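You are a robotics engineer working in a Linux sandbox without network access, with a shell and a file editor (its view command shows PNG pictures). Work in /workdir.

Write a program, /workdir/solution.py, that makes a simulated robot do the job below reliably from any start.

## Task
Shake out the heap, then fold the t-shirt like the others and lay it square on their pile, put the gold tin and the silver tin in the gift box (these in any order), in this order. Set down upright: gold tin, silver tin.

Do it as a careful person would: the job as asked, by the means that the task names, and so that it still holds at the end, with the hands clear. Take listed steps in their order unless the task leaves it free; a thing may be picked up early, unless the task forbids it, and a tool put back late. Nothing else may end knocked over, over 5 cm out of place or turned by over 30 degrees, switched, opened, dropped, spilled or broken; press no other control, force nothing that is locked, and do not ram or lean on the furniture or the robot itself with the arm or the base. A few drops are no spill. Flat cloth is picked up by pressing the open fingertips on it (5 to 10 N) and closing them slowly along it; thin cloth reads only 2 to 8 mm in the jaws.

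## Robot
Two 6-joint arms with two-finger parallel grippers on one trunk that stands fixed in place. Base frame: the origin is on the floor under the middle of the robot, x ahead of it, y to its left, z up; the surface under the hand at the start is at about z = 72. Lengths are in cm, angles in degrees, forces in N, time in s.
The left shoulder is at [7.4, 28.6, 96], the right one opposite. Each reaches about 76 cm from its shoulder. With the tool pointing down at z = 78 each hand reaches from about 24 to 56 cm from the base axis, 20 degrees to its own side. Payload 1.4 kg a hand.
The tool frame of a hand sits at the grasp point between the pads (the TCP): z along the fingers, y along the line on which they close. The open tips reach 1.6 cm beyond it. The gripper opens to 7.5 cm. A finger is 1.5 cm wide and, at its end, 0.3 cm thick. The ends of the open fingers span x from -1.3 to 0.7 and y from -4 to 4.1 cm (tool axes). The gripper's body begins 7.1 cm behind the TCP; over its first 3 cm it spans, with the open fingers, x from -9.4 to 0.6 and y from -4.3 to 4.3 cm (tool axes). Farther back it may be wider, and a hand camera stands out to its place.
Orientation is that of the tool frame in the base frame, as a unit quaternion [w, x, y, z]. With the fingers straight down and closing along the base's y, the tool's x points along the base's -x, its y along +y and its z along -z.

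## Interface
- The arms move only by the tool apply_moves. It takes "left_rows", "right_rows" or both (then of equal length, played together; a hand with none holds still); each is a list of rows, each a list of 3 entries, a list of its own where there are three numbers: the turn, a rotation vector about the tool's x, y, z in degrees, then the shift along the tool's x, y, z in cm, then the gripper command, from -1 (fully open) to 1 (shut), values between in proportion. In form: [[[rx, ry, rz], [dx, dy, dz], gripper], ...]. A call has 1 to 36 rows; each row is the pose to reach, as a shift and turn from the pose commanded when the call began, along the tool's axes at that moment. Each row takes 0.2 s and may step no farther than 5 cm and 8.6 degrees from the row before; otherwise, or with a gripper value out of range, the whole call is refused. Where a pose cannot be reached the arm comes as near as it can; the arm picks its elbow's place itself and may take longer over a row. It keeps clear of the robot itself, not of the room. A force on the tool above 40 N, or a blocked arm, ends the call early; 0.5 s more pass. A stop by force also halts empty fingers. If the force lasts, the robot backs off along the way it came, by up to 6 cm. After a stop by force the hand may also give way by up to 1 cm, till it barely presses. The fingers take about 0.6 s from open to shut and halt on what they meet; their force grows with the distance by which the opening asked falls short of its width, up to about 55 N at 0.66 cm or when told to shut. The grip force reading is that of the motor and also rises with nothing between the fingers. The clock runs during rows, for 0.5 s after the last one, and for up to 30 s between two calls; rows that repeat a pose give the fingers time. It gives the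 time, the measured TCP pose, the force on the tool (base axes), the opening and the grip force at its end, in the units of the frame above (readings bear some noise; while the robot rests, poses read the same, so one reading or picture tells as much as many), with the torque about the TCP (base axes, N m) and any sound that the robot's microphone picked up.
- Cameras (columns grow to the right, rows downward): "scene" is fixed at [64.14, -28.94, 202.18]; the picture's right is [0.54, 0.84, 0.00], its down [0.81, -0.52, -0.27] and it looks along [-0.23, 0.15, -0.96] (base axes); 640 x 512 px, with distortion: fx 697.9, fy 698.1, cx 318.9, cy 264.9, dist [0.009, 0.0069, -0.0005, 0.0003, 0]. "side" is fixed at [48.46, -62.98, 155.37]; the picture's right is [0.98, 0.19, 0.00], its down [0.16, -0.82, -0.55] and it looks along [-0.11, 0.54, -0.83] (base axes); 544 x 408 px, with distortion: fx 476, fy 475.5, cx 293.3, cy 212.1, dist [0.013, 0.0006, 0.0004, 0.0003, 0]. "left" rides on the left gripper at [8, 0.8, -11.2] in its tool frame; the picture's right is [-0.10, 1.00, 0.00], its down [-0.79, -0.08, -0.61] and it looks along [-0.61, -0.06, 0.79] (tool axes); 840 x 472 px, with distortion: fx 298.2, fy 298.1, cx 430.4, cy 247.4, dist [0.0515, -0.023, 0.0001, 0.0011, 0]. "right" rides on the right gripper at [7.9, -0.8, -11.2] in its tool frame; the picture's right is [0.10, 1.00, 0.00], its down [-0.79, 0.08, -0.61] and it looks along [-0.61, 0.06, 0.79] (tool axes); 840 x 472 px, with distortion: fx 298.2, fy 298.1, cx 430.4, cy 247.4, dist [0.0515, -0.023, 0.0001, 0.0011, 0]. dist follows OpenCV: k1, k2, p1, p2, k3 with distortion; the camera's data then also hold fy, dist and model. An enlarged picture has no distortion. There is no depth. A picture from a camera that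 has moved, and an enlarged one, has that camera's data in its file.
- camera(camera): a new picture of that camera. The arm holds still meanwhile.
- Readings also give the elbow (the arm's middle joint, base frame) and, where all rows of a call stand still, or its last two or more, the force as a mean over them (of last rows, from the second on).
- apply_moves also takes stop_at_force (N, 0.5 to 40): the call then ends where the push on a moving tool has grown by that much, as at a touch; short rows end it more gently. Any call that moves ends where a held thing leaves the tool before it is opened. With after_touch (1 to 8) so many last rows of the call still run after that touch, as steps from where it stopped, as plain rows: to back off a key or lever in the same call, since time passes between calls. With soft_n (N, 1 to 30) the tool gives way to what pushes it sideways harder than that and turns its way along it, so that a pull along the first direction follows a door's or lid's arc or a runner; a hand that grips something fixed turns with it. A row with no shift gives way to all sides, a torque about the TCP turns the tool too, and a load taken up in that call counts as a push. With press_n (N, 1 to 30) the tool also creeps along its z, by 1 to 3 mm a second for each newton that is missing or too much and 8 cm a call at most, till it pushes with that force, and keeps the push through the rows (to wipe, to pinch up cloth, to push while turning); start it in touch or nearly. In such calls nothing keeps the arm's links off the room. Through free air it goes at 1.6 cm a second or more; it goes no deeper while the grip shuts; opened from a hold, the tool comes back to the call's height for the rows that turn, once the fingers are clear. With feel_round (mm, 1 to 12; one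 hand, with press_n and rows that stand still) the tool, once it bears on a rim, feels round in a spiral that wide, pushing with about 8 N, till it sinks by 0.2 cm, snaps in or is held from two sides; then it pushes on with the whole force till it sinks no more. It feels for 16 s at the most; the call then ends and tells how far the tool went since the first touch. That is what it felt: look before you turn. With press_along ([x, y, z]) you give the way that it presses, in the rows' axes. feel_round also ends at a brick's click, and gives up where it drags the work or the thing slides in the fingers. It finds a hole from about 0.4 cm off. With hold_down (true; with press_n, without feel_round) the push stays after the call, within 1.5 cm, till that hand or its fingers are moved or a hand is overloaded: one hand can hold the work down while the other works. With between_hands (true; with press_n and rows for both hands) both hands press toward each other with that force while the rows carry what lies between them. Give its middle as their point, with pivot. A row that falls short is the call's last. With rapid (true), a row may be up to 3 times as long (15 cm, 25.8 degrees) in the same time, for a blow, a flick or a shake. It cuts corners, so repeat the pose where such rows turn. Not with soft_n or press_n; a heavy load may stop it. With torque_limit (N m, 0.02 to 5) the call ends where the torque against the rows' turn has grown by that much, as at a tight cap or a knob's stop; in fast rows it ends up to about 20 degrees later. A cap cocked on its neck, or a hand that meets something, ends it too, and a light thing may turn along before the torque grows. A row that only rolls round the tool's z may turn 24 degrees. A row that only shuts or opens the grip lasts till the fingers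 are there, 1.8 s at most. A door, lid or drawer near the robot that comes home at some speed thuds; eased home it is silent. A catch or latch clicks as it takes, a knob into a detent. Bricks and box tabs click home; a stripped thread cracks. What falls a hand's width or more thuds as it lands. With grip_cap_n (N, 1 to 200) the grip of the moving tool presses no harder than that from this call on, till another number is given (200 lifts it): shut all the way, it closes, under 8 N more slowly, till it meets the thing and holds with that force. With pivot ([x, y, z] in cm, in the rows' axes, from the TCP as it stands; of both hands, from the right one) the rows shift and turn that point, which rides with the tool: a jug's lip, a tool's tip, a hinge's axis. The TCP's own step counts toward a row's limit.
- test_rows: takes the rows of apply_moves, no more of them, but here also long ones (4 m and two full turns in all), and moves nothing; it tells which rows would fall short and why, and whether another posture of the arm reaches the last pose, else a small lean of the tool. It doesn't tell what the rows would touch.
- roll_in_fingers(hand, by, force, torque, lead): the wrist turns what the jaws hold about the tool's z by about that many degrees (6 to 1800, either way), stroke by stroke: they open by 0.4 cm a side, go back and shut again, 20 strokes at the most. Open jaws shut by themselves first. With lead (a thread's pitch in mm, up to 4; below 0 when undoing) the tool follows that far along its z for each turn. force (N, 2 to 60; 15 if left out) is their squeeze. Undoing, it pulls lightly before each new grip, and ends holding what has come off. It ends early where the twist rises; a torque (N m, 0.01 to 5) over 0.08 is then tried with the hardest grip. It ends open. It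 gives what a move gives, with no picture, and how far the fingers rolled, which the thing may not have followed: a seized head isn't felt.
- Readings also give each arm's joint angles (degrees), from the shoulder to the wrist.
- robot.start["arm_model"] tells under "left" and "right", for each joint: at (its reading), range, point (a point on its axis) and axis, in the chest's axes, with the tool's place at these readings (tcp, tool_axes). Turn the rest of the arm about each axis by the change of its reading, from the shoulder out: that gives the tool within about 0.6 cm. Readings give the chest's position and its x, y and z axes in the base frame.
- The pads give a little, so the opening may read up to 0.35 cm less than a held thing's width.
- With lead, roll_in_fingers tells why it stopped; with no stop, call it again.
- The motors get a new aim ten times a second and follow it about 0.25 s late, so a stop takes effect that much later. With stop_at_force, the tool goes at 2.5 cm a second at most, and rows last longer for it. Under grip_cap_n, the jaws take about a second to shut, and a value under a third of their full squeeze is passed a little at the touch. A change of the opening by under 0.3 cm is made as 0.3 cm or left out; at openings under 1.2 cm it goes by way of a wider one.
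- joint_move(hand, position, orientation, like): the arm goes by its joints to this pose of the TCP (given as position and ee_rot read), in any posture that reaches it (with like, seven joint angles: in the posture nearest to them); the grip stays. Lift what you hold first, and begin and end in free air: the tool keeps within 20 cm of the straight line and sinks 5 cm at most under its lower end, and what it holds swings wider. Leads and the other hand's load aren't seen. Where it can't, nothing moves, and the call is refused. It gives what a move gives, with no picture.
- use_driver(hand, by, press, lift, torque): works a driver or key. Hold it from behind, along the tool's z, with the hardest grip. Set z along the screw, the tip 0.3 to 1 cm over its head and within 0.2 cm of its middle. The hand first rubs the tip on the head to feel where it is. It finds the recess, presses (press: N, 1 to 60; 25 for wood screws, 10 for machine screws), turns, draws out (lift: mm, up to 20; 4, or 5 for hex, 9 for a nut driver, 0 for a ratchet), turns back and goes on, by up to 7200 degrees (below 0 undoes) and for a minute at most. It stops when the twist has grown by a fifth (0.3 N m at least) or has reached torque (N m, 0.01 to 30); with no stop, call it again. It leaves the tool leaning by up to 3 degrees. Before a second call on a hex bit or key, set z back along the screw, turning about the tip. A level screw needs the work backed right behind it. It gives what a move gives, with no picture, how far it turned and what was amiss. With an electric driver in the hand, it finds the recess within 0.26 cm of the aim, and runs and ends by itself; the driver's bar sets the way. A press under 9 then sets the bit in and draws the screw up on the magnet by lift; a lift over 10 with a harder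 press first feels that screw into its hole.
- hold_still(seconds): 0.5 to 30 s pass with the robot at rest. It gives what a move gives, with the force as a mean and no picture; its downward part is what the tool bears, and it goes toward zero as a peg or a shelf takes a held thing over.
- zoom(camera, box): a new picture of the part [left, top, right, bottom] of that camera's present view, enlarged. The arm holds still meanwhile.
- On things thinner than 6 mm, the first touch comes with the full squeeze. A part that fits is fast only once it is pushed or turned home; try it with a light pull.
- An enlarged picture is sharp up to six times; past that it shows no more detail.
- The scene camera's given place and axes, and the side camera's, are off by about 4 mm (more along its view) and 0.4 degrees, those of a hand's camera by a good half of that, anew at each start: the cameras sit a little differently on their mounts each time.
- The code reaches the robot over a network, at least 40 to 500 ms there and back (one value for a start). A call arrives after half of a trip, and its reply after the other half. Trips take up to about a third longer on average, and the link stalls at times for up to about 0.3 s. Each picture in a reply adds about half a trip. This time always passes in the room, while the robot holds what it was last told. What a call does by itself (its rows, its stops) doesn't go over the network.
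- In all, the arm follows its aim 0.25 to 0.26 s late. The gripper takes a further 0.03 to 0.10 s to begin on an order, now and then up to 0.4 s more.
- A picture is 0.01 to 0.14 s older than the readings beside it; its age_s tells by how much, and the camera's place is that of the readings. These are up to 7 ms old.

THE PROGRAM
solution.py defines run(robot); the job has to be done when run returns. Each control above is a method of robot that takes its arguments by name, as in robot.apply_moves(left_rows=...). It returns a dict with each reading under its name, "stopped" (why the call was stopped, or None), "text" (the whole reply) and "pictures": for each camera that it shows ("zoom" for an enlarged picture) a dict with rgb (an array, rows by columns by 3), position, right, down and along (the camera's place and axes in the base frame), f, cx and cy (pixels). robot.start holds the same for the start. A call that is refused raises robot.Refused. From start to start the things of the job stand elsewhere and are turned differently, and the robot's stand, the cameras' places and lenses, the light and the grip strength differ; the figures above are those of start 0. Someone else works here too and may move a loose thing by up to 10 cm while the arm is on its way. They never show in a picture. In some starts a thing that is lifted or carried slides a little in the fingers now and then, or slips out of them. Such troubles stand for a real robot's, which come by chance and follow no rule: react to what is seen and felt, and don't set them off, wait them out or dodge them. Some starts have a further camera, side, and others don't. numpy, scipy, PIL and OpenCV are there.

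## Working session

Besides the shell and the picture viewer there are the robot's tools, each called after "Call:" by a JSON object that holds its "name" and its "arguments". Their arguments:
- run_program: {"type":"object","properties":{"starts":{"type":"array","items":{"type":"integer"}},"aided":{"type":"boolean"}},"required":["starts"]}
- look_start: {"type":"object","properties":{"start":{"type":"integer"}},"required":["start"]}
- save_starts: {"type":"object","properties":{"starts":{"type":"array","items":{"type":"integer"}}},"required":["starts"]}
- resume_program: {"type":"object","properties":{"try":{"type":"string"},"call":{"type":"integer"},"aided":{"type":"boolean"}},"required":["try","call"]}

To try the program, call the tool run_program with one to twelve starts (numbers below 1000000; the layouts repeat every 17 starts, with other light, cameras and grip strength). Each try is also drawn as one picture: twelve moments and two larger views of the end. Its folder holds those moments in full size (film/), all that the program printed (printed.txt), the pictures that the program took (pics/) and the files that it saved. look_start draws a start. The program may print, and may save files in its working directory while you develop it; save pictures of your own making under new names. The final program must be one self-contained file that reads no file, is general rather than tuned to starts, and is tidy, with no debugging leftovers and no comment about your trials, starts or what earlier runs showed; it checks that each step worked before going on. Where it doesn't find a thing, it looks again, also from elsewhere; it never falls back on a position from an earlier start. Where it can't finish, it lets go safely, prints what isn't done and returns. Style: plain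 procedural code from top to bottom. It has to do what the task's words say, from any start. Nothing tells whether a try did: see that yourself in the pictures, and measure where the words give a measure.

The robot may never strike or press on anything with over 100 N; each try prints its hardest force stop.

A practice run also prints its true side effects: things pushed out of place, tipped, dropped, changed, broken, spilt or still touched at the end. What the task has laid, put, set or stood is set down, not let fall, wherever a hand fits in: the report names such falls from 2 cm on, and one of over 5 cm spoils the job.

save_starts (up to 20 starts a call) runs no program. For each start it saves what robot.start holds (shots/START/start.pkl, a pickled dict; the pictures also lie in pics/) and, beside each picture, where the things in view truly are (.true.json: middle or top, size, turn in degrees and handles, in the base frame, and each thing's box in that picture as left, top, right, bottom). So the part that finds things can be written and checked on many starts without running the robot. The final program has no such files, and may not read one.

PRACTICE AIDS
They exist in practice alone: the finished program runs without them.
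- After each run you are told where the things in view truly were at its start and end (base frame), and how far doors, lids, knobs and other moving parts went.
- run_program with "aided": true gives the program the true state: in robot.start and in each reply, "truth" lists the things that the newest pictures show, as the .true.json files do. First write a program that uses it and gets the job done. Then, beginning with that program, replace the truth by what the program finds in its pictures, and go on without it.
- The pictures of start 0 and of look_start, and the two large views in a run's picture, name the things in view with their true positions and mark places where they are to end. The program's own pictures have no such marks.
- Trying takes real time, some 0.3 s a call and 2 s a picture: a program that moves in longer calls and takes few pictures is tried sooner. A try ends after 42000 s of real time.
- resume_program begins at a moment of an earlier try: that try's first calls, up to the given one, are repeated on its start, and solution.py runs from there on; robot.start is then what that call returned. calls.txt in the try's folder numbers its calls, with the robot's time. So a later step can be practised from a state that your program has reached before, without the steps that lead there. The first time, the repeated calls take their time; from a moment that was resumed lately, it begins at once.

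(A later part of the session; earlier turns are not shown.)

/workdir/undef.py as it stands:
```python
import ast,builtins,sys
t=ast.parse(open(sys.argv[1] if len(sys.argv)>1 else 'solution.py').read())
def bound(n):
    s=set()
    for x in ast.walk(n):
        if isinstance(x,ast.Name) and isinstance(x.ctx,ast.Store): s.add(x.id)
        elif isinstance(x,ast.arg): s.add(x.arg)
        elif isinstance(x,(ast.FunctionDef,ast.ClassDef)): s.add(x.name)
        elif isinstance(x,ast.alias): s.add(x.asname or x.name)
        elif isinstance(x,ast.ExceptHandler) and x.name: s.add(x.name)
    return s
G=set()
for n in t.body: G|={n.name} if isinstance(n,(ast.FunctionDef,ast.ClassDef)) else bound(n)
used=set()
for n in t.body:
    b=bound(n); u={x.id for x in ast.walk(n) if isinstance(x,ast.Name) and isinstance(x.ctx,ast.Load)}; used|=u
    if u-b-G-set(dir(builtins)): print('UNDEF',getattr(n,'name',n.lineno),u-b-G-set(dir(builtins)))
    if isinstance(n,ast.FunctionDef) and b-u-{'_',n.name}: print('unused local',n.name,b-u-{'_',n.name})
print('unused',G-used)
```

```bash
cd /workdir && sed -i -E 's/^(def [a-z_]+\()\1/\1/' src/d_cloth.py src/e_pile.py && ./mk.sh; python3 undef.py; wc -l src/*.py solution.py; cat mk.sh
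```

```text
unused local pressing {'wrist'}
unused {'resume', 'X', 'Y'}
   282 src/a_motion.py
   271 src/b_vision.py
   216 src/c_things.py
   504 src/d_cloth.py
   235 src/e_pile.py
    54 src/f_main.py
    10 src/t1.py
    34 src/t2.py
    19 src/t3.py
    14 src/t4.py
    63 src/t5.py
    16 src/t6.py
    99 src/x_debug.py
  1661 solution.py
  3478 total
#!/bin/bash
cat src/[a-f]_*.py src/x_debug.py "$@" > solution.py && python3 -m py_compile solution.py
```

```bash
cd /workdir && cat src/a_motion.py
```

```text
import math

import cv2
import numpy as np
from scipy.optimize import least_squares
from scipy.spatial.transform import Rotation

TABLE = 72.0
HANDS = ('left', 'right')
SIDE = {'left': 1, 'right': -1}
OTHER = {'left': 'right', 'right': 'left'}
JOINT_LOW = (-148, -88, 2, -88, 2, -118)
JOINT_HIGH = (173, 118, 175, 88, 178, 118)
UPPER_ARM, FOREARM = 26.4, 25.22
JOINT_STIFFNESS = np.array([8000, 8000, 1000])  # shoulder, elbow, wrist in N cm per radian

# A hand's pose is [x, y, z, bearing, tilt, roll, opening]: the fingers lean by
# tilt from straight down toward the bearing; with roll 0 the jaws close level.
X, Y, Z, BEARING, TILT, ROLL, OPENING = range(7)
aimed = {}
reading = {}
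place = {}


class Failed(Exception):
    pass


# ---------------------------------------------------------------- geometry

def unit(degrees):
    return np.array([math.cos(math.radians(degrees)), math.sin(math.radians(degrees))])


def heading(v):
    return math.degrees(math.atan2(v[1], v[0]))


def wrap(degrees, period=360.0):
    return (degrees + period / 2) % period - period / 2


def tool_axes(bearing, tilt, roll):
    cb, sb, ct, st, cr, sr = (f(math.radians(a)) for a in (bearing, tilt, roll) for f in (math.cos, math.sin))
    x, y = (-ct * cb, -ct * sb, -st), (-sb, cb, 0.0)
    return ([cr * a - sr * b for a, b in zip(x, y)], [cr * b + sr * a for a, b in zip(x, y)],
            [st * cb, st * sb, -ct])


def rotation(pose):
    return np.array(tool_axes(*pose[BEARING:OPENING])).T


def posture(hand, pose):
    """The joint angles at a pose in radians, and the cm left to the stretched arm."""
    side = SIDE[hand]
    x, _, z = tool_axes(*pose[BEARING:OPENING])
    wrist = [pose[i] - 4.4 * x[i] - 16.63 * z[i] - o for i, o in enumerate((6, 30 * side, 96))]
    swing = math.atan2(wrist[1], wrist[0])
    c, s = math.cos(swing), math.sin(swing)
    sideways = math.asin(max(-1, min(1, c * z[1] - s * z[0])))
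    pitch = math.atan2(-z[2], c * z[0] + s * z[1])
    pitch += 2 * math.pi * (pitch < -math.pi / 2)
    out = math.hypot(wrist[0], wrist[1]) - 7.4 * math.cos(pitch) - 2
    up = wrist[2] + 7.4 * math.sin(pitch)
    spare = UPPER_ARM + FOREARM - math.hypot(out, up)
    span = min(max(math.hypot(out, up), 2.0), UPPER_ARM + FOREARM - 1e-6)
    shoulder = math.atan2(out, up) - math.acos((UPPER_ARM ** 2 + span ** 2 - FOREARM ** 2) / (2 * UPPER_ARM * span))
    elbow = math.pi + 0.24 - math.acos((UPPER_ARM ** 2 + FOREARM ** 2 - span ** 2) / (2 * UPPER_ARM * FOREARM))
    x0 = (-math.sin(pitch) * c, -math.sin(pitch) * s, -math.cos(pitch))
    y0 = (z[1] * x0[2] - z[2] * x0[1], z[2] * x0[0] - z[0] * x0[2], z[0] * x0[1] - z[1] * x0[0])
    roll = math.atan2(sum(a * b for a, b in zip(x, y0)), sum(a * b for a, b in zip(x, x0)))
    return (-side * swing, shoulder, elbow, pitch - shoulder - elbow + math.pi / 2,
            math.pi / 2 + side * sideways, -side * roll), spare


def joint_margin(hand, pose):
    """Degrees left to the nearest joint limit or to the stretched arm."""
    joints, spare = posture(hand, pose)
    return min(5 * spare, *(min(math.degrees(q) - low, high - math.degrees(q))
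                            for q, low, high in zip(joints, JOINT_LOW, JOINT_HIGH)))


def pressing(hand, pose, force):
    """The pose to command so that the soft arm stays at this one and presses down with that force."""
    (swing, shoulder, elbow, wrist, _, _), _ = posture(hand, pose)
    along = unit(-SIDE[hand] * math.degrees(swing))
    tcp = np.array([(pose[:2] - (6, 30 * SIDE[hand])) @ along, pose[Z]])
    joints = np.cumsum([(2, 96), UPPER_ARM * np.array([math.sin(shoulder), math.cos(shoulder)]),
                        FOREARM * np.array([math.sin(shoulder + elbow - 0.24), math.cos(shoulder + elbow - 0.24)])], 0)
    arms = tcp - joints
    turns = force * arms[:, 0] / JOINT_STIFFNESS
    command = shifted(pose, (*(along * (turns @ arms[:, 1])), -turns @ arms[:, 0]))
    command[TILT] -= math.degrees(turns.sum())
    return command


def outward(hand, point):
    return heading((point[0] - 6, point[1] - 30 * SIDE[hand]))


def with_reach(hand, pose, margin=6):
    """The pose with the nearest tilt that the arm reaches, or None."""
    trial = [float(v) for v in pose]
    for change in range(0, 111, 2):
        for tilt in (pose[TILT] + change, pose[TILT] - change):
            trial[TILT] = tilt
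            if min(-10, pose[TILT]) <= tilt <= 110 and joint_margin(hand, trial) > margin:
                return np.array(trial)
    return None


def at(hand, point, bearing=None, tilt=0, roll=0, opening=None):
    """A pose within reach; close to the trunk the fingers lean back so that the wrist clears it."""
    if tilt == 0 and abs(point[1]) < 40:
        tilt = np.interp(point[0], (25, 31), (-12, 0))
    pose = np.array([*point, outward(hand, point) if bearing is None else bearing, tilt, roll,
                     np.nan if opening is None else opening], float)
    for margin in (13, 8, 3):
        reached = with_reach(hand, pose, margin)
        if reached is not None:
            return reached
    return pose


def shifted(pose, by=(0, 0, 0), opening=None):
    pose = np.array(pose, float)
    pose[:3] += by
    if opening is not None:
        pose[OPENING] = opening
    return pose


# ------------------------------------------------------------------ motion

def position(hand):
    return np.array(reading[hand + '_position'], float)


def gap(hand):
    return reading[hand + '_grip_width']


def yaw_of(hand):
    return aimed[hand][BEARING] + aimed[hand][ROLL]


def measured_axes(hand):
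    w, x, y, z = reading[hand + '_ee_rot']
    return Rotation.from_quat([x, y, z, w]).as_matrix()


def take_measured_pose(hand):
    axes, ahead = measured_axes(hand), outward(hand, position(hand))
    bearing = ahead + wrap(heading(axes[:2, 2]) - ahead, 180)
    tilt = math.degrees(math.atan2(axes[:2, 2] @ unit(bearing), -axes[2, 2]))
    plain = np.array(tool_axes(bearing, tilt, 0))
    roll = math.degrees(math.atan2(-axes[:, 0] @ plain[1], axes[:, 0] @ plain[0]))
    opening = aimed[hand][OPENING] if hand in aimed else gap(hand)
    aimed[hand] = np.array([*position(hand), bearing, tilt, wrap(bearing + roll - ahead) + ahead - bearing, opening])


def as_rows(hand, poses):
    base = rotation(aimed[hand]).T
    return [[Rotation.from_matrix(base @ rotation(p)).as_rotvec(degrees=True).tolist(),
             (base @ (p[:3] - aimed[hand][:3])).tolist(), float(np.clip(1 - p[OPENING] / 3.75, -1, 1))] for p in poses]


def reaches(robot, hand, *poses):
    rows = as_rows(hand, [shifted(pose, opening=aimed[hand][OPENING]) for pose in poses])
    return 'short' not in robot.test_rows(**{hand + '_rows': rows})['text']


def play(robot, rows, **options):
    """Plays one pose a row for each hand; False if the rows were cut short."""
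    count = len(next(iter(rows.values())))
    for first in range(0, count, 36):
        arguments = {}
        for hand, poses in rows.items():
            arguments[hand + '_rows'] = as_rows(hand, poses[first:first + 36])
            aimed[hand] = poses[first:first + 36][-1].copy()
        reading.update(robot.apply_moves(**arguments, **options))
        leeway = 3 if 'out of reach' in reading['text'] else 9
        astray = any(np.linalg.norm(position(hand) - aimed[hand][:3]) > leeway for hand in rows)
        if reading['stopped'] or astray:
            for hand in rows:
                turning = astray or np.abs(rows[hand][first] - aimed[hand])[BEARING:OPENING].max() > 1
                if turning:
                    take_measured_pose(hand)
                aimed[hand][:3] = position(hand)
            return False
    return True


def plan(legs, step, turn):
    """Rows along straight legs, each a dict of poses, with the tilt kept within reach."""
    hands = [hand for hand in HANDS if any(hand in leg for leg in legs)]
    now = {hand: aimed[hand] for hand in hands}
    rows = {hand: [] for hand in hands}
    for leg in legs:
        goal = {hand: np.where(np.isnan(leg.get(hand, now[hand])), now[hand], leg.get(hand, now[hand]))
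                for hand in hands}
        parts = 1 + int(max(np.abs((goal[h] - now[h])[:OPENING] / [3, 3, 3, 8, 8, 8]).max() for h in hands))
        tracks, effort = {}, np.zeros(parts)
        for hand in hands:
            track = np.linspace(now[hand], goal[hand], parts + 1)
            for pose in track[1:]:
                reached = with_reach(hand, pose, np.interp(pose[Z] - TABLE, (6, 10), (3, 9)))
                if reached is not None:
                    pose[TILT] = reached[TILT]
            turns = Rotation.from_matrix([rotation(pose) for pose in track])
            effort = np.maximum(effort, np.maximum(np.linalg.norm(np.diff(track[:, :3], axis=0), axis=1) / step,
                                                   np.degrees((turns[:-1].inv() * turns[1:]).magnitude()) / turn))
            tracks[hand] = track
        effort = np.concatenate([[0], np.cumsum(effort + 1e-6)])
        moments = np.linspace(0, effort[-1], max(int(math.ceil(effort[-1])), leg.get('rows', 1)) + 1)[1:]
        for hand in hands:
            rows[hand] += list(np.stack([np.interp(moments, effort, column) for column in tracks[hand].T], 1))
            now[hand] = tracks[hand][-1]
    return rows


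def move(robot, *legs, step=4.7, turn=7.9, **options):
    """Moves along the legs from where the hands are read to be, which takes out the arms' sag."""
    hands = [hand for hand in HANDS if any(hand in leg for leg in legs)]
    for hand in hands:
        askew = Rotation.from_matrix(measured_axes(hand).T @ rotation(aimed[hand])).magnitude()
        if askew > math.radians(4.5) and np.linalg.norm(reading[hand + '_ft_force']) < 3:
            take_measured_pose(hand)
        aimed[hand][:3] = position(hand)
    done = play(robot, plan(legs, step, turn), **options)
    if 'other arm' in reading['text']:
        play(robot, plan([{hand: here(hand, (0, 4 * SIDE[hand], 0)) for hand in hands}], step, turn))
    elif not done and "robot's body" in reading['text']:
        play(robot, plan([{hand: here(hand) + (3, 0, 2, 0, -10, 0, 0) for hand in hands}], step, turn))
    return done


def go(robot, *legs, **options):
    if not move(robot, *legs, **options):
        raise Failed('a move was cut short')


def here(hand, by=(0, 0, 0), opening=None):
    return shifted([*position(hand), *aimed[hand][BEARING:]], by, opening)


def parked(hand, opening=None):
    return at(hand, (26, 42, 100) if hand == 'left' else (22, -54, 100), opening=opening)


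def park(robot, *hands):
    for _ in range(3 * bool(hands)):
        lifts = {hand: here(hand, (0, 0, max(0, 88 - position(hand)[2]))) for hand in hands}
        if move(robot, lifts, {hand: parked(hand) for hand in hands}):
            return


def facing(hand, point, yaw, tilt=0, bearing=None):
    """The jaws close across yaw; the fingers lean outward as far as the reach asks."""
    ahead = outward(hand, point)
    bearing = ahead if bearing is None else bearing
    return at(hand, point, bearing, tilt, ahead + np.clip(wrap(yaw - ahead), -102, 108) - bearing)


def tips_on(pose, z):
    """The pose shifted so that its fingertips, not its grasp point, are over its place and at this height."""
    return shifted(pose, np.array([0, 0, z + 0.3 - pose[Z]]) - 1.6 * rotation(pose)[:, 2])


def touch_down(robot, hand, pose):
    """Lowers the hand straight till it bears on something; gives how far above the pose it is then read to be."""
    move(robot, {hand: pose}, {hand: shifted(pose, (0, 0, -0.4))}, step=1)
    for _ in range(3):
        if position(hand)[2] < aimed[hand][Z] + 0.5 and reading[hand + '_ft_force'][2] < 4:
            play(robot, {hand: [shifted(aimed[hand], (0, 0, -0.6))]})
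    return position(hand)[2] - pose[Z]


def let_go(robot, *hands, opening=3):
    move(robot, {hand: here(hand, (0, 0, 0.3), opening) for hand in hands})
    move(robot, {hand: here(hand, (0, 0, 10)) for hand in hands})
```

```bash
cd /workdir && cat src/b_vision.py
```

```text
# ------------------------------------------------------------------ vision
# Pictures are redrawn as maps of a level plane; what a camera doesn't show is NaN.

PIXELS = 4
MAP_X, MAP_Y = np.meshgrid(np.arange(-40, 100, 1 / PIXELS), np.arange(-110, 70, 1 / PIXELS), indexing='ij')
MAP = np.stack([MAP_X, MAP_Y], -1).astype(np.float32)


def turned(points, degrees):
    c, s = unit(degrees)
    return np.asarray(points, float) @ np.array([[c, s], [-s, c]])


def distance(a, b):
    return np.linalg.norm(np.asarray(a)[..., :2] - np.asarray(b)[..., :2], axis=-1)


def project(picture, points):
    offset = np.asarray(points, np.float32) - np.float32(picture['position'])
    depth = offset @ np.float32(picture['along'])
    depth = np.where(depth < 1, np.nan, depth)
    x, y = offset @ np.float32(picture['right']) / depth, offset @ np.float32(picture['down']) / depth
    k1, k2, p1, p2, k3 = picture.get('dist', (0, 0, 0, 0, 0))
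    r2 = x * x + y * y
    scale = np.where(r2 > 3.2, np.nan, 1 + r2 * (k1 + r2 * (k2 + r2 * k3)))
    u = x * scale + 2 * p1 * x * y + p2 * (r2 + 2 * x * x)
    v = y * scale + p1 * (r2 + 2 * y * y) + 2 * p2 * x * y
    return np.stack([picture['cx'] + picture['f'] * u, picture['cy'] + picture.get('fy', picture['f']) * v], -1)


def balanced(rgb):
    """The colours scaled so that the light table is white."""
    rgb = cv2.GaussianBlur(rgb, (0, 0), 0.7).astype(np.float32)
    some = rgb[::4, ::4].reshape(-1, 3)
    some = some[some.min(1) > 0.6 * some.max(1)]
    return rgb / np.median(some[some.sum(1) >= np.percentile(some.sum(1), 60)], 0)


def blank_gripper(picture, hand):
    half = gap(hand) / 2
    finger = [(0.9, -0.2, 1.9), (0.9, 0.5, 1.9), (-1.5, -0.2, 1.9), (1, 3.4, -5), (1, -0.3, -6), (-5, -0.3, -4)]
    parts = [[(x, side * (half + y), z) for x, y, z in finger] for side in (1, -1)]
    parts.append([(x, side * max(4.6, half + 3.2), z) for side in (1, -1) for x, z in ((1, -5.8), (-1, -9), (-6, -4))])
    for part in parts:
        pixels = project(picture, position(hand) + np.array(part) @ measured_axes(hand).T)
        outline = cv2.convexHull(np.int32(pixels[~np.isnan(pixels).any(1)]))
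        cv2.fillConvexPoly(picture['colour'], outline, (np.nan,) * 3)


def snap(robot, camera):
    picture = dict(robot.camera(camera=camera)['pictures'][camera])
    picture['colour'] = balanced(picture['rgb'])
    if camera in HANDS:
        blank_gripper(picture, camera)
    return picture


def top_view(picture, z):
    pixels = project(picture, np.dstack([MAP, np.full_like(MAP[..., 0], z)]))
    return cv2.remap(picture['colour'], np.nan_to_num(pixels, nan=-99).astype(np.float32), None, cv2.INTER_LINEAR,
                     borderValue=(np.nan,) * 3)


def known(view):
    return ~np.isnan(view[..., 0])


def teal(view):
    r, g, b = np.moveaxis(view, -1, 0)
    return (g - r > 0.18 * (g + r)) & (b > 0.8 * g) & (b < 1.2 * g) & (g > 0.05)


def red(view):
    r, g, b = np.moveaxis(view, -1, 0)
    return (r > 1.7 * g) & (r > 1.7 * b) & (g < 1.45 * b) & (r > 0.12)


def ochre(view):
    """The gold tin, the wooden board and the badge on the shirts."""
    r, g, b = np.moveaxis(view, -1, 0)
    return (r > 1.45 * b) & (g > 1.2 * b) & (r > 1.03 * g) & (r < 1.7 * g) & (r > 0.15)


def pale(view, least=0.6):
    return (view.min(-1) > 0.75 * view.max(-1)) & (view.mean(-1) > least)


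def morph(mask, operation, radius):
    size = 2 * int(round(radius * PIXELS)) + 1
    disc = cv2.getStructuringElement(cv2.MORPH_ELLIPSE, (size, size))
    return cv2.morphologyEx(mask.astype(np.uint8), operation, disc) > 0


def patches(mask, least):
    """The connected patches of at least that area, largest first, with their holes filled."""
    outlines = cv2.findContours(mask.astype(np.uint8), cv2.RETR_EXTERNAL, cv2.CHAIN_APPROX_NONE)[0]
    outlines = [o for o in outlines if cv2.contourArea(o) >= least * PIXELS ** 2]
    return [cv2.drawContours(np.zeros(mask.shape, np.uint8), [o], -1, 1, -1) > 0
            for o in sorted(outlines, key=cv2.contourArea, reverse=True)]


def sample(image, points):
    index = np.round((np.asarray(points) - MAP[0, 0]) * PIXELS).astype(int)
    return image[np.clip(index[..., 0], 0, image.shape[0] - 1), np.clip(index[..., 1], 0, image.shape[1] - 1)]


def grid(reach):
    steps = np.arange(-int(reach * PIXELS), int(reach * PIXELS) + 1) / PIXELS
    return np.stack(np.meshgrid(steps, steps, indexing='ij'), -1)


def depth_in(points, centre, angle, size):
    """How far the points lie inside a rectangle; below zero outside it."""
    return np.min(np.array(size) / 2 - abs(turned(points - np.asarray(centre), -angle)), -1)


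def fit_rectangle(score, size, near, reach, angles, band=1.5):
    """The centre, angle and quality of the rectangle with most score inside and least outside its border.

    Only a band along the border counts; with none, the whole inside does.
    """
    offsets = grid(int(math.hypot(*size) / 2 + 2))
    near = np.round(np.asarray(near[:2], float) * PIXELS) / PIXELS
    window = np.nan_to_num(sample(score, near + grid(offsets.max() + reach))).astype(np.float32)

    def best_at(angle):
        depth = depth_in(offsets, (0, 0), angle, size)
        kernel = np.float32(np.clip(3 * depth, -1, 1) * np.clip(band - abs(depth), 0, 1) if band else depth > 0)
        response = cv2.matchTemplate(window, kernel, cv2.TM_CCORR) / abs(kernel).sum()
        return near + grid(reach).reshape(-1, 2)[response.argmax()], float(angle), float(response.max())

    rough = max(map(best_at, angles), key=lambda fit: fit[2])
    return max(map(best_at, rough[1] + np.arange(-3, 3.1, 0.5)), key=lambda fit: fit[2])


# ------------------------------------------------------ tray, box and tins

TRAY_SIZE, TRAY_FLOOR = (27.0, 15.0), 72.4
BOX_SIZE, BOX_FLOOR, BOX_RIM = (12.5, 12.5), 72.8, 77.4
TIN_RADIUS, TIN_HEIGHT = 2.05, 5.8


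def footprint(picture, colour, low, high):
    """1 under an upright thing of this colour, -1 beside it and 0 where the picture doesn't tell."""
    views = [top_view(picture, z) for z in (low, high)]
    beside = (known(views[0]) & ~colour(views[0])) | (known(views[1]) & ~colour(views[1]))
    return (colour(views[0]) & colour(views[1])).astype(np.float32) - beside


def find_box(picture, near=None):
    score = footprint(picture, red, TRAY_FLOOR + 0.2, BOX_RIM)
    guesses = [MAP[patch].mean(0) for patch in patches(score > 0, 40)[:4]] if near is None else [near]
    fits = [fit_rectangle(score, BOX_SIZE, guess, 11, range(-45, 45, 5)) for guess in guesses]
    best = max(fits, key=lambda fit: fit[2], default=None)
    return best if best and best[2] > (0.62 if near is None else 0.35) else None


def find_tray(picture, near, angles, least=0.25):
    view = top_view(picture, TRAY_FLOOR + 0.3)
    around = view.mean(-1)[(distance(MAP, near) < 24) & pale(view, 0.3)]
    light = np.percentile(around, 70) if len(around) else 1
    score = np.clip((0.68 - view.mean(-1) / light) / 0.15, -1, 1) * (view.min(-1) > 0.6 * view.max(-1))
    fit = fit_rectangle(score, TRAY_SIZE, near, 12, angles)
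    return fit if fit[2] > least else None


def find_tin(picture, kind, near, reach):
    """The middle of the gold or the silver tin, from the outline of its lid, sides and foot, or None."""
    eye, lid = np.array(picture['position']), TRAY_FLOOR + TIN_HEIGHT
    view = top_view(picture, lid)
    slopes = np.stack(np.gradient(cv2.GaussianBlur(np.log(view + 0.1), (0, 0), 0.6), axis=(0, 1)), -1)
    spots = np.round(np.asarray(near[:2]) * PIXELS) / PIXELS + grid(reach)

    def edge(angle, depth):
        points = eye[:2] + (spots + TIN_RADIUS * unit(angle) - eye[:2]) * (eye[2] - lid) / (eye[2] - lid + depth)
        slope = np.nan_to_num(sample(slopes, points))
        across, along = (np.linalg.norm(slope @ unit(angle + turn), axis=-1) for turn in (0, 90))
        return (across - along) / (np.hypot(across, along) + 0.05)

    outline = [(angle, 0) for angle in range(0, 360, 15)]
    if eye[2] < lid + 30:
        front = heading(eye[:2] - near[:2])
        outline += [(front + side * 80, depth) for side in (1, -1) for depth in (1, 2, 3, 4, 5)]
        outline += [(front + angle, TIN_HEIGHT) for angle in range(-75, 76, 15)]
    colour = ochre(view) if kind == 'gold' else pale(view, 0.15 if eye[2] < lid + 30 else 0.42)
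    share = np.mean([sample(colour, spots + 1.4 * unit(angle)) for angle in range(0, 360, 30)], 0)
    score = np.mean([edge(*point) for point in outline], 0) * np.clip(share / 0.6, 0, 1)
    log('tin', kind, score.max())
    return spots[score > 0.95 * score.max()].mean(0) if score.max() > 0.25 else None


def find_edge(view, tray):
    """The direction across the table's near edge and the edge's distance from the robot's axis."""
    shade = np.where(pale(view, 0.2), np.log(view.mean(-1) + 0.05), np.nan)
    along = np.arange(-45, 45, 0.5)[:, None]
    steps = []
    for angle in range(round(tray[1]) - 28, round(tray[1]) + 29):
        across = tray[0] @ unit(angle) + np.arange(-32, -10, 0.25)[:, None, None]
        lines = sample(shade, across * unit(angle) + (along + tray[0] @ unit(angle + 90)) * unit(angle + 90))
        rises = np.clip(np.minimum(lines[6:], lines[5:-1]) - np.maximum(lines[:-6], lines[1:-5]), -0.2, 0.2)
        seam = np.clip(lines[5:-1] - np.fmin(lines[2:-4], lines[3:-3]), 0, 0.2)
        score = np.nansum((rises + seam) * (lines[6:] > -0.35), 1)
        steps.append((score.max(), angle, float(across[score.argmax() + 3, 0, 0])))
    return max(steps)[1:]


# ----------------------------------------------------------- pile and table

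PILE_SIZE, PILE_TOP = (24.4, 21.5), 78.8
BOARD_SIZE, BOARD_TOP = (30.0, 25.0), 72.6


def cloth_colour(view):
    """The shirts' teal with their print."""
    plain = teal(view)
    return plain | (known(view) & morph(plain, cv2.MORPH_CLOSE, 0.75))


def badge(view):
    return morph(ochre(view) & morph(teal(view), cv2.MORPH_CLOSE, 5), cv2.MORPH_OPEN, 0.5)


def find_pile(picture):
    """The middle of the shirts that lie on a board and the direction from their badge to their collar, or None."""
    score = footprint(picture, lambda view: cloth_colour(view) | badge(view), BOARD_TOP + 1, PILE_TOP - 1)
    view = top_view(picture, BOARD_TOP)
    board = morph(ochre(view) & ~badge(view), cv2.MORPH_OPEN, 0.25)

    def margin(patch):
        return (morph(patch, cv2.MORPH_DILATE, 5) & ~patch & board).sum() / PIXELS ** 2

    found = [patch for patch in patches(score > 0, 80) if margin(patch) > 40]
    log('margins', [margin(patch) for patch in patches(score > 0, 80)])
    if not found:
        return None
    centre, angle, quality = fit_rectangle(score, (23, 23), MAP[max(found, key=margin)].mean(0), 9, range(-45, 45, 5))
    mark = badge(top_view(picture, PILE_TOP)) & (depth_in(MAP, centre, angle, (23, 23)) > 0)
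    if quality < 0.2 or mark.sum() < 4 * PIXELS ** 2:
        return None
    upward = heading(centre - MAP[mark].mean(0))
    return fit_rectangle(score, PILE_SIZE, centre, 3, upward + wrap(angle - upward, 90) + np.arange(-5, 6, 5))


def arm_shadow(picture, z):
    """The part of the map that the arms hide from a fixed camera."""
    shadow = np.zeros(MAP_X.shape, np.uint8)
    eye = np.array(picture['position'])
    for hand in HANDS:
        axes = measured_axes(hand)
        wrist = position(hand) - 4.4 * axes[:, 0] - 14 * axes[:, 2]
        elbow = np.array(reading[hand + '_elbow'])
        chain = [(6, 30 * SIDE[hand], 96), elbow, wrist - 8 * axes[:, 2], wrist, wrist + axes @ (12, 0, 2)]
        for point in np.vstack([np.linspace(a, b, 10) for a, b in zip(chain, chain[1:])]):
            scale = (eye[2] - z) / max(eye[2] - point[2], 10)
            row, column = (eye[:2] + (point[:2] - eye[:2]) * scale - MAP[0, 0]) * PIXELS
            cv2.circle(shadow, (int(column), int(row)), int(6 * scale * PIXELS), 1, -1)
    return shadow > 0


def overview(robot, z, wanted):
    """The scene camera's map, filled in from the side camera where it lacks something wanted."""
    view = np.full((*MAP_X.shape, 3), np.nan, np.float32)
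    for camera in ('scene', 'side'):
        if camera in place['cameras'] and (wanted & ~known(view)).sum() > 8 * PIXELS ** 2:
            picture = snap(robot, camera)
            more = top_view(picture, z)
            fresh = ~known(view) & (~arm_shadow(picture, z) | cloth_colour(more) | badge(more))
            view[fresh] = more[fresh]
    return view
```

```bash
cd /workdir && cat src/c_things.py
```

```text
# ------------------------------------------------------------------ survey

def look_at(robot, hand, spot, height=29):
    """A picture from a hand that stands back from the spot, so that its fingers don't hide it."""
    bearing = outward(hand, spot)
    out = np.clip(distance(spot, (6, 30 * SIDE[hand])) - 0.6 * height, 26, 50)
    pose = at(hand, (*(np.array([6, 30 * SIDE[hand]]) + out * unit(bearing)), TABLE + height), bearing, 20, 0, 7.5)
    move(robot, {hand: here(hand, (0, 0, max(0, 88 - position(hand)[2])))}, {hand: pose})
    return snap(robot, hand)


def locate_tray(robot, near=None):
    """The tray's middle and the direction from its tins to its box."""
    for camera in ('scene', 'left', 'right'):
        picture = snap(robot, camera) if camera == 'scene' else look_at(robot, camera, (45, 0) if near is None else near)
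        box = find_box(picture)
        guess = box[0] if box else near
        tray = None if guess is None else find_tray(picture, guess, range(-90, 90, 5))
        if camera in HANDS:
            park(robot, camera)
        if tray:
            return tray
    raise Failed('the tray was not found')


def locate_pile(robot):
    for bearing in (-45, -15, -80, -115):
        picture = look_at(robot, 'right', (6, -30) + 52 * unit(bearing))
        rough = find_pile(picture)
        pile = rough and find_pile(look_at(robot, 'right', rough[0]))
        if pile:
            return pile[:2]
    raise Failed('the pile was not found')


def things_in(picture):
    """The dark or coloured things on the table to the left of the tray."""
    view = top_view(picture, TABLE + 1.5)
    striking = ((view.mean(-1) < 0.42) | (view.min(-1) < 0.6 * view.max(-1))) & ~cloth_colour(view)
    table = MAP @ unit(place['slant']) > place['edge'] + 2
    beside = MAP_Y > MAP_Y[depth_in(MAP, *place['tray'][:2], TRAY_SIZE) > 0].max() + 4
    return morph(striking, cv2.MORPH_OPEN, 0.75) & table & beside


def survey(robot):
    """Finds the tray, the table's edge and what else stands in the way."""
    def smeared(mask, along_x, along_y):
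        return cv2.dilate(np.uint8(mask), np.ones((2 * along_x * PIXELS + 1, 2 * along_y * PIXELS + 1))) > 0

    place['cameras'] = list(robot.start['pictures'])
    park(robot, *HANDS)
    tray = place['tray'] = locate_tray(robot)
    place['tray home'] = rim_of((tray[0], max(tray[1], -9)))
    picture = snap(robot, 'scene')
    place['slant'], place['edge'] = find_edge(top_view(picture, TABLE), tray)
    things = things_in(picture)
    # A hand's camera adds what glare or the picture's border hides, but it may be some cm off along its view.
    more = things_in(look_at(robot, 'left', (36, 26), 36))
    things |= smeared(morph(more & ~smeared(things, 7, 2), cv2.MORPH_OPEN, 0.75), 5, 0)
    place['things'] = MAP[::3, ::3][things[::3, ::3]]
    dump('survey', top_view(picture, TABLE + 1.5), [things])
    park(robot, 'left')


# -------------------------------------------------------------------- tray

RIM = (0.2 - TRAY_SIZE[0] / 2, 0)


def rim_of(tray):
    """The place on the near rim where the tray is held, and the tray's direction."""
    return np.array([*(tray[0] + turned(RIM, tray[1])), tray[1]])


def tray_passes(start, end, room):
    """Whether the tray clears the other things while its rim goes straight from start to end."""
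    return not any((depth_in(place['things'], rim[:2] - turned(RIM, rim[2]), rim[2], TRAY_SIZE) > -room).any()
                   for rim in np.linspace(start, end, 9)[1:])


def tray_route(start, end):
    """The rim's way round the other things, with one bend as far to the left as may be."""
    low, high = sorted((start[1], end[1]))
    for room in (1.5, 0.5):
        for y in np.arange(high, low - 0.1, -1.5):
            bend = np.array([max(start[0], end[0]), y, 0])
            if tray_passes(start, bend, room) and tray_passes(bend, end, room):
                return [bend, end]
    return None


def tray_parking():
    """A free place for the tray's rim, far out to the left of the place where the shirt is folded."""
    spots = [np.array([x, y, 0]) for x in np.arange(40, 63, 1.5) for y in np.arange(8, 27, 1.5)
             if distance((x, y), (6, 30)) < 56]
    for spot in sorted(spots, key=lambda spot: -spot[1] - 0.25 * spot[0]):
        if tray_passes(spot, spot, 2.5) and tray_route(rim_of(place['tray']), spot):
            return spot
    raise Failed('there is no free place for the tray')


def on_rim(rim, lift=0, opening=None):
    tilt = np.interp(rim[0], (20, 28), (-16, -0.1))
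    return tips_on(at('left', (*rim[:2], TABLE + 3), max(rim[2], -9), tilt, -90, opening), TRAY_FLOOR + lift)


def drag_tray(robot, rim, goal, error):
    """Takes the tray by its near rim and slides it to the goal; the hand's readings are off by the error."""
    pressed = pressing('left', on_rim(rim, 0, 3), 3)
    move(robot, {'left': on_rim(rim, 7, 3), 'rows': 3}, {'left': on_rim(rim, 2.5, 3)})
    move(robot, {'left': on_rim(rim, 0, 3)}, {'left': pressed}, {'left': shifted(pressed, opening=0), 'rows': 4},
         {'left': on_rim(rim, 0.5, 0)}, step=1.2)
    if 0.1 < gap('left') < 0.8:
        legs = [{'left': on_rim(bend + error, 0.6)} for bend in tray_route(rim - error, goal) or [goal]]
        if move(robot, *legs, step=2, turn=4):
            move(robot, {**legs[-1], 'rows': 2})
    let_go(robot, 'left')


def slide_tray(robot, goal, leeway):
    for _ in range(8):
        rim = start = rim_of(place['tray'])
        if distance(place['tray'][0], goal[:2] - turned(RIM, goal[2])) < leeway and abs(rim[2] - goal[2]) < 9:
            return
        for _ in range(3):
            move(robot, {'left': on_rim(rim, 14, 7.5)}, {'left': on_rim(rim, 7.5, 7.5)})
            seen = find_tray(snap(robot, 'left'), rim[:2] - turned(RIM, rim[2]), np.arange(-40, 41, 5) + rim[2], 0.14)
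            rim, before = rim_of(seen) if seen else rim - (4, 0, 0), rim
            if seen and distance(rim, before) < 3:
                drag_tray(robot, rim, goal, (rim - start) * (1, 1, 0) * (distance(rim, start) < 3 and start[0] < 50))
                break
        near = position('left')[:2] - turned(RIM, yaw_of('left') + 90)
        park(robot, 'left')
        place['tray'] = locate_tray(robot, near)
        log('tray', place['tray'], goal)
    raise Failed('the tray did not get to its place')


def clear_table(robot):
    """Slides the tray aside, which leaves room for the shirt between the arms."""
    slide_tray(robot, tray_parking(), 4.5)
    things = place['things'][place['things'][:, 0] < 68]
    place['middle'] = np.clip(things[:, 1].min(initial=place['tray'][0][1] - TRAY_SIZE[1] / 2) - 28, -17, -10)
    place['free'] = ((MAP_X > max(place['edge'] + 1, 23)) & (MAP_Y < place['middle'] + 28)
                     & (depth_in(MAP, *place['tray'][:2], TRAY_SIZE) < -1))


# -------------------------------------------------------------------- tins

def locate_tin(robot, kind):
    centre = place['tray'][0]
    for camera in ('scene', 'left', 'right'):
        picture = snap(robot, camera) if camera == 'scene' else look_at(robot, camera, centre)
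        tin, box = find_tin(picture, kind, centre, 22), find_box(picture)
        if camera in HANDS:
            park(robot, camera)
        if tin is not None and box:
            return tin, box, find_tin(picture, 'silver' if kind == 'gold' else 'gold', centre, 22)
    raise Failed('the %s tin was not found' % kind)


def in_box(tin, box):
    return tin is not None and depth_in(tin, *box[:2], BOX_SIZE) > 1


def grip_bearings(hand, tin, box, other):
    """Bearings, first those at which the open fingers pass farthest from the box and the other tin."""
    def room(bearing):
        fingers = np.array([tin + side * 3.8 * unit(bearing + 90) for side in (1, -1)])
        from_tin = 9 if other is None else distance(fingers, other).min() - TIN_RADIUS
        return min(2.5, from_tin, -depth_in(fingers, *box[:2], BOX_SIZE).max())

    straight = outward(hand, tin)
    return sorted(straight + np.arange(-100, 101, 10), key=lambda bearing: abs(bearing - straight) / 80 - room(bearing))


def put_tin_in_box(robot, kind):
    grip = TRAY_FLOOR + TIN_HEIGHT - 1
    for _ in range(5):
        tin, box, other = locate_tin(robot, kind)
        if in_box(tin, box):
            return
        hand = min(HANDS, key=lambda hand: distance(box[0], (6, 30 * SIDE[hand])))
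        if max(distance(spot, (6, 30 * SIDE[hand])) for spot in (tin, box[0])) > 64:
            raise Failed('the tin or the box is out of reach')
        bearing = outward(hand, box[0])
        spread = 7 / (1.6 + abs(unit(bearing - box[1])).max())
        offset = spread * unit(bearing)
        if in_box(other, box):
            offset = max((offset, -offset), key=lambda offset: distance(box[0] + offset, other))
        tilt = max(0, *(at(hand, (*spot, grip + 7))[TILT] for spot in (tin, box[0] + offset)))

        def pose(spot, z, yaw, opening=np.nan):
            return np.array([*spot, z, yaw, tilt, 0, opening])

        bearings = [b for b in grip_bearings(hand, tin, box, other) if joint_margin(hand, pose(tin, grip + 5, b)) > 6]
        taking = next((b for b in bearings if reaches(robot, hand, pose(tin - (0.5, 0), grip - 0.5, b))), bearing)
        move(robot, {hand: pose(tin, grip + 12, taking, 7.5)}, {hand: pose(tin, grip + 5, taking)})
        seen = find_tin(snap(robot, hand), kind, tin, 3.5)
        if seen is not None:
            move(robot, {hand: pose(seen, grip + 4, taking, 6.8)}, {hand: pose(seen, grip, taking)}, step=2)
        if seen is not None and np.linalg.norm(position(hand) - (*seen, grip)) < 1.3:
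            move(robot, {hand: here(hand, opening=0), 'rows': 5}, grip_cap_n=25)
            taken_at = position(hand)[2]
            if abs(gap(hand) - 2 * TIN_RADIUS) < 0.7 and move(
                    robot, {hand: here(hand, (0, 0, 7))}, {hand: pose(box[0] + offset, taken_at + 7, bearing)}, step=2.5):
                box = find_box(snap(robot, hand), box[0]) or box
                move(robot, {hand: pose(box[0] + offset, taken_at + 6.5, bearing)})
                down = pose(box[0] + offset, taken_at + BOX_FLOOR - TRAY_FLOOR, bearing)
                move(robot, {hand: down}, {hand: pressing(hand, down, 2)}, step=1.5)
            move(robot, {hand: here(hand, opening=max(5.4, gap(hand)))}, grip_cap_n=200)
            move(robot, {hand: here(hand, (0, 0, 8))}, step=2.5)
        park(robot, hand)
    raise Failed('the %s tin did not get into the box' % kind)
```

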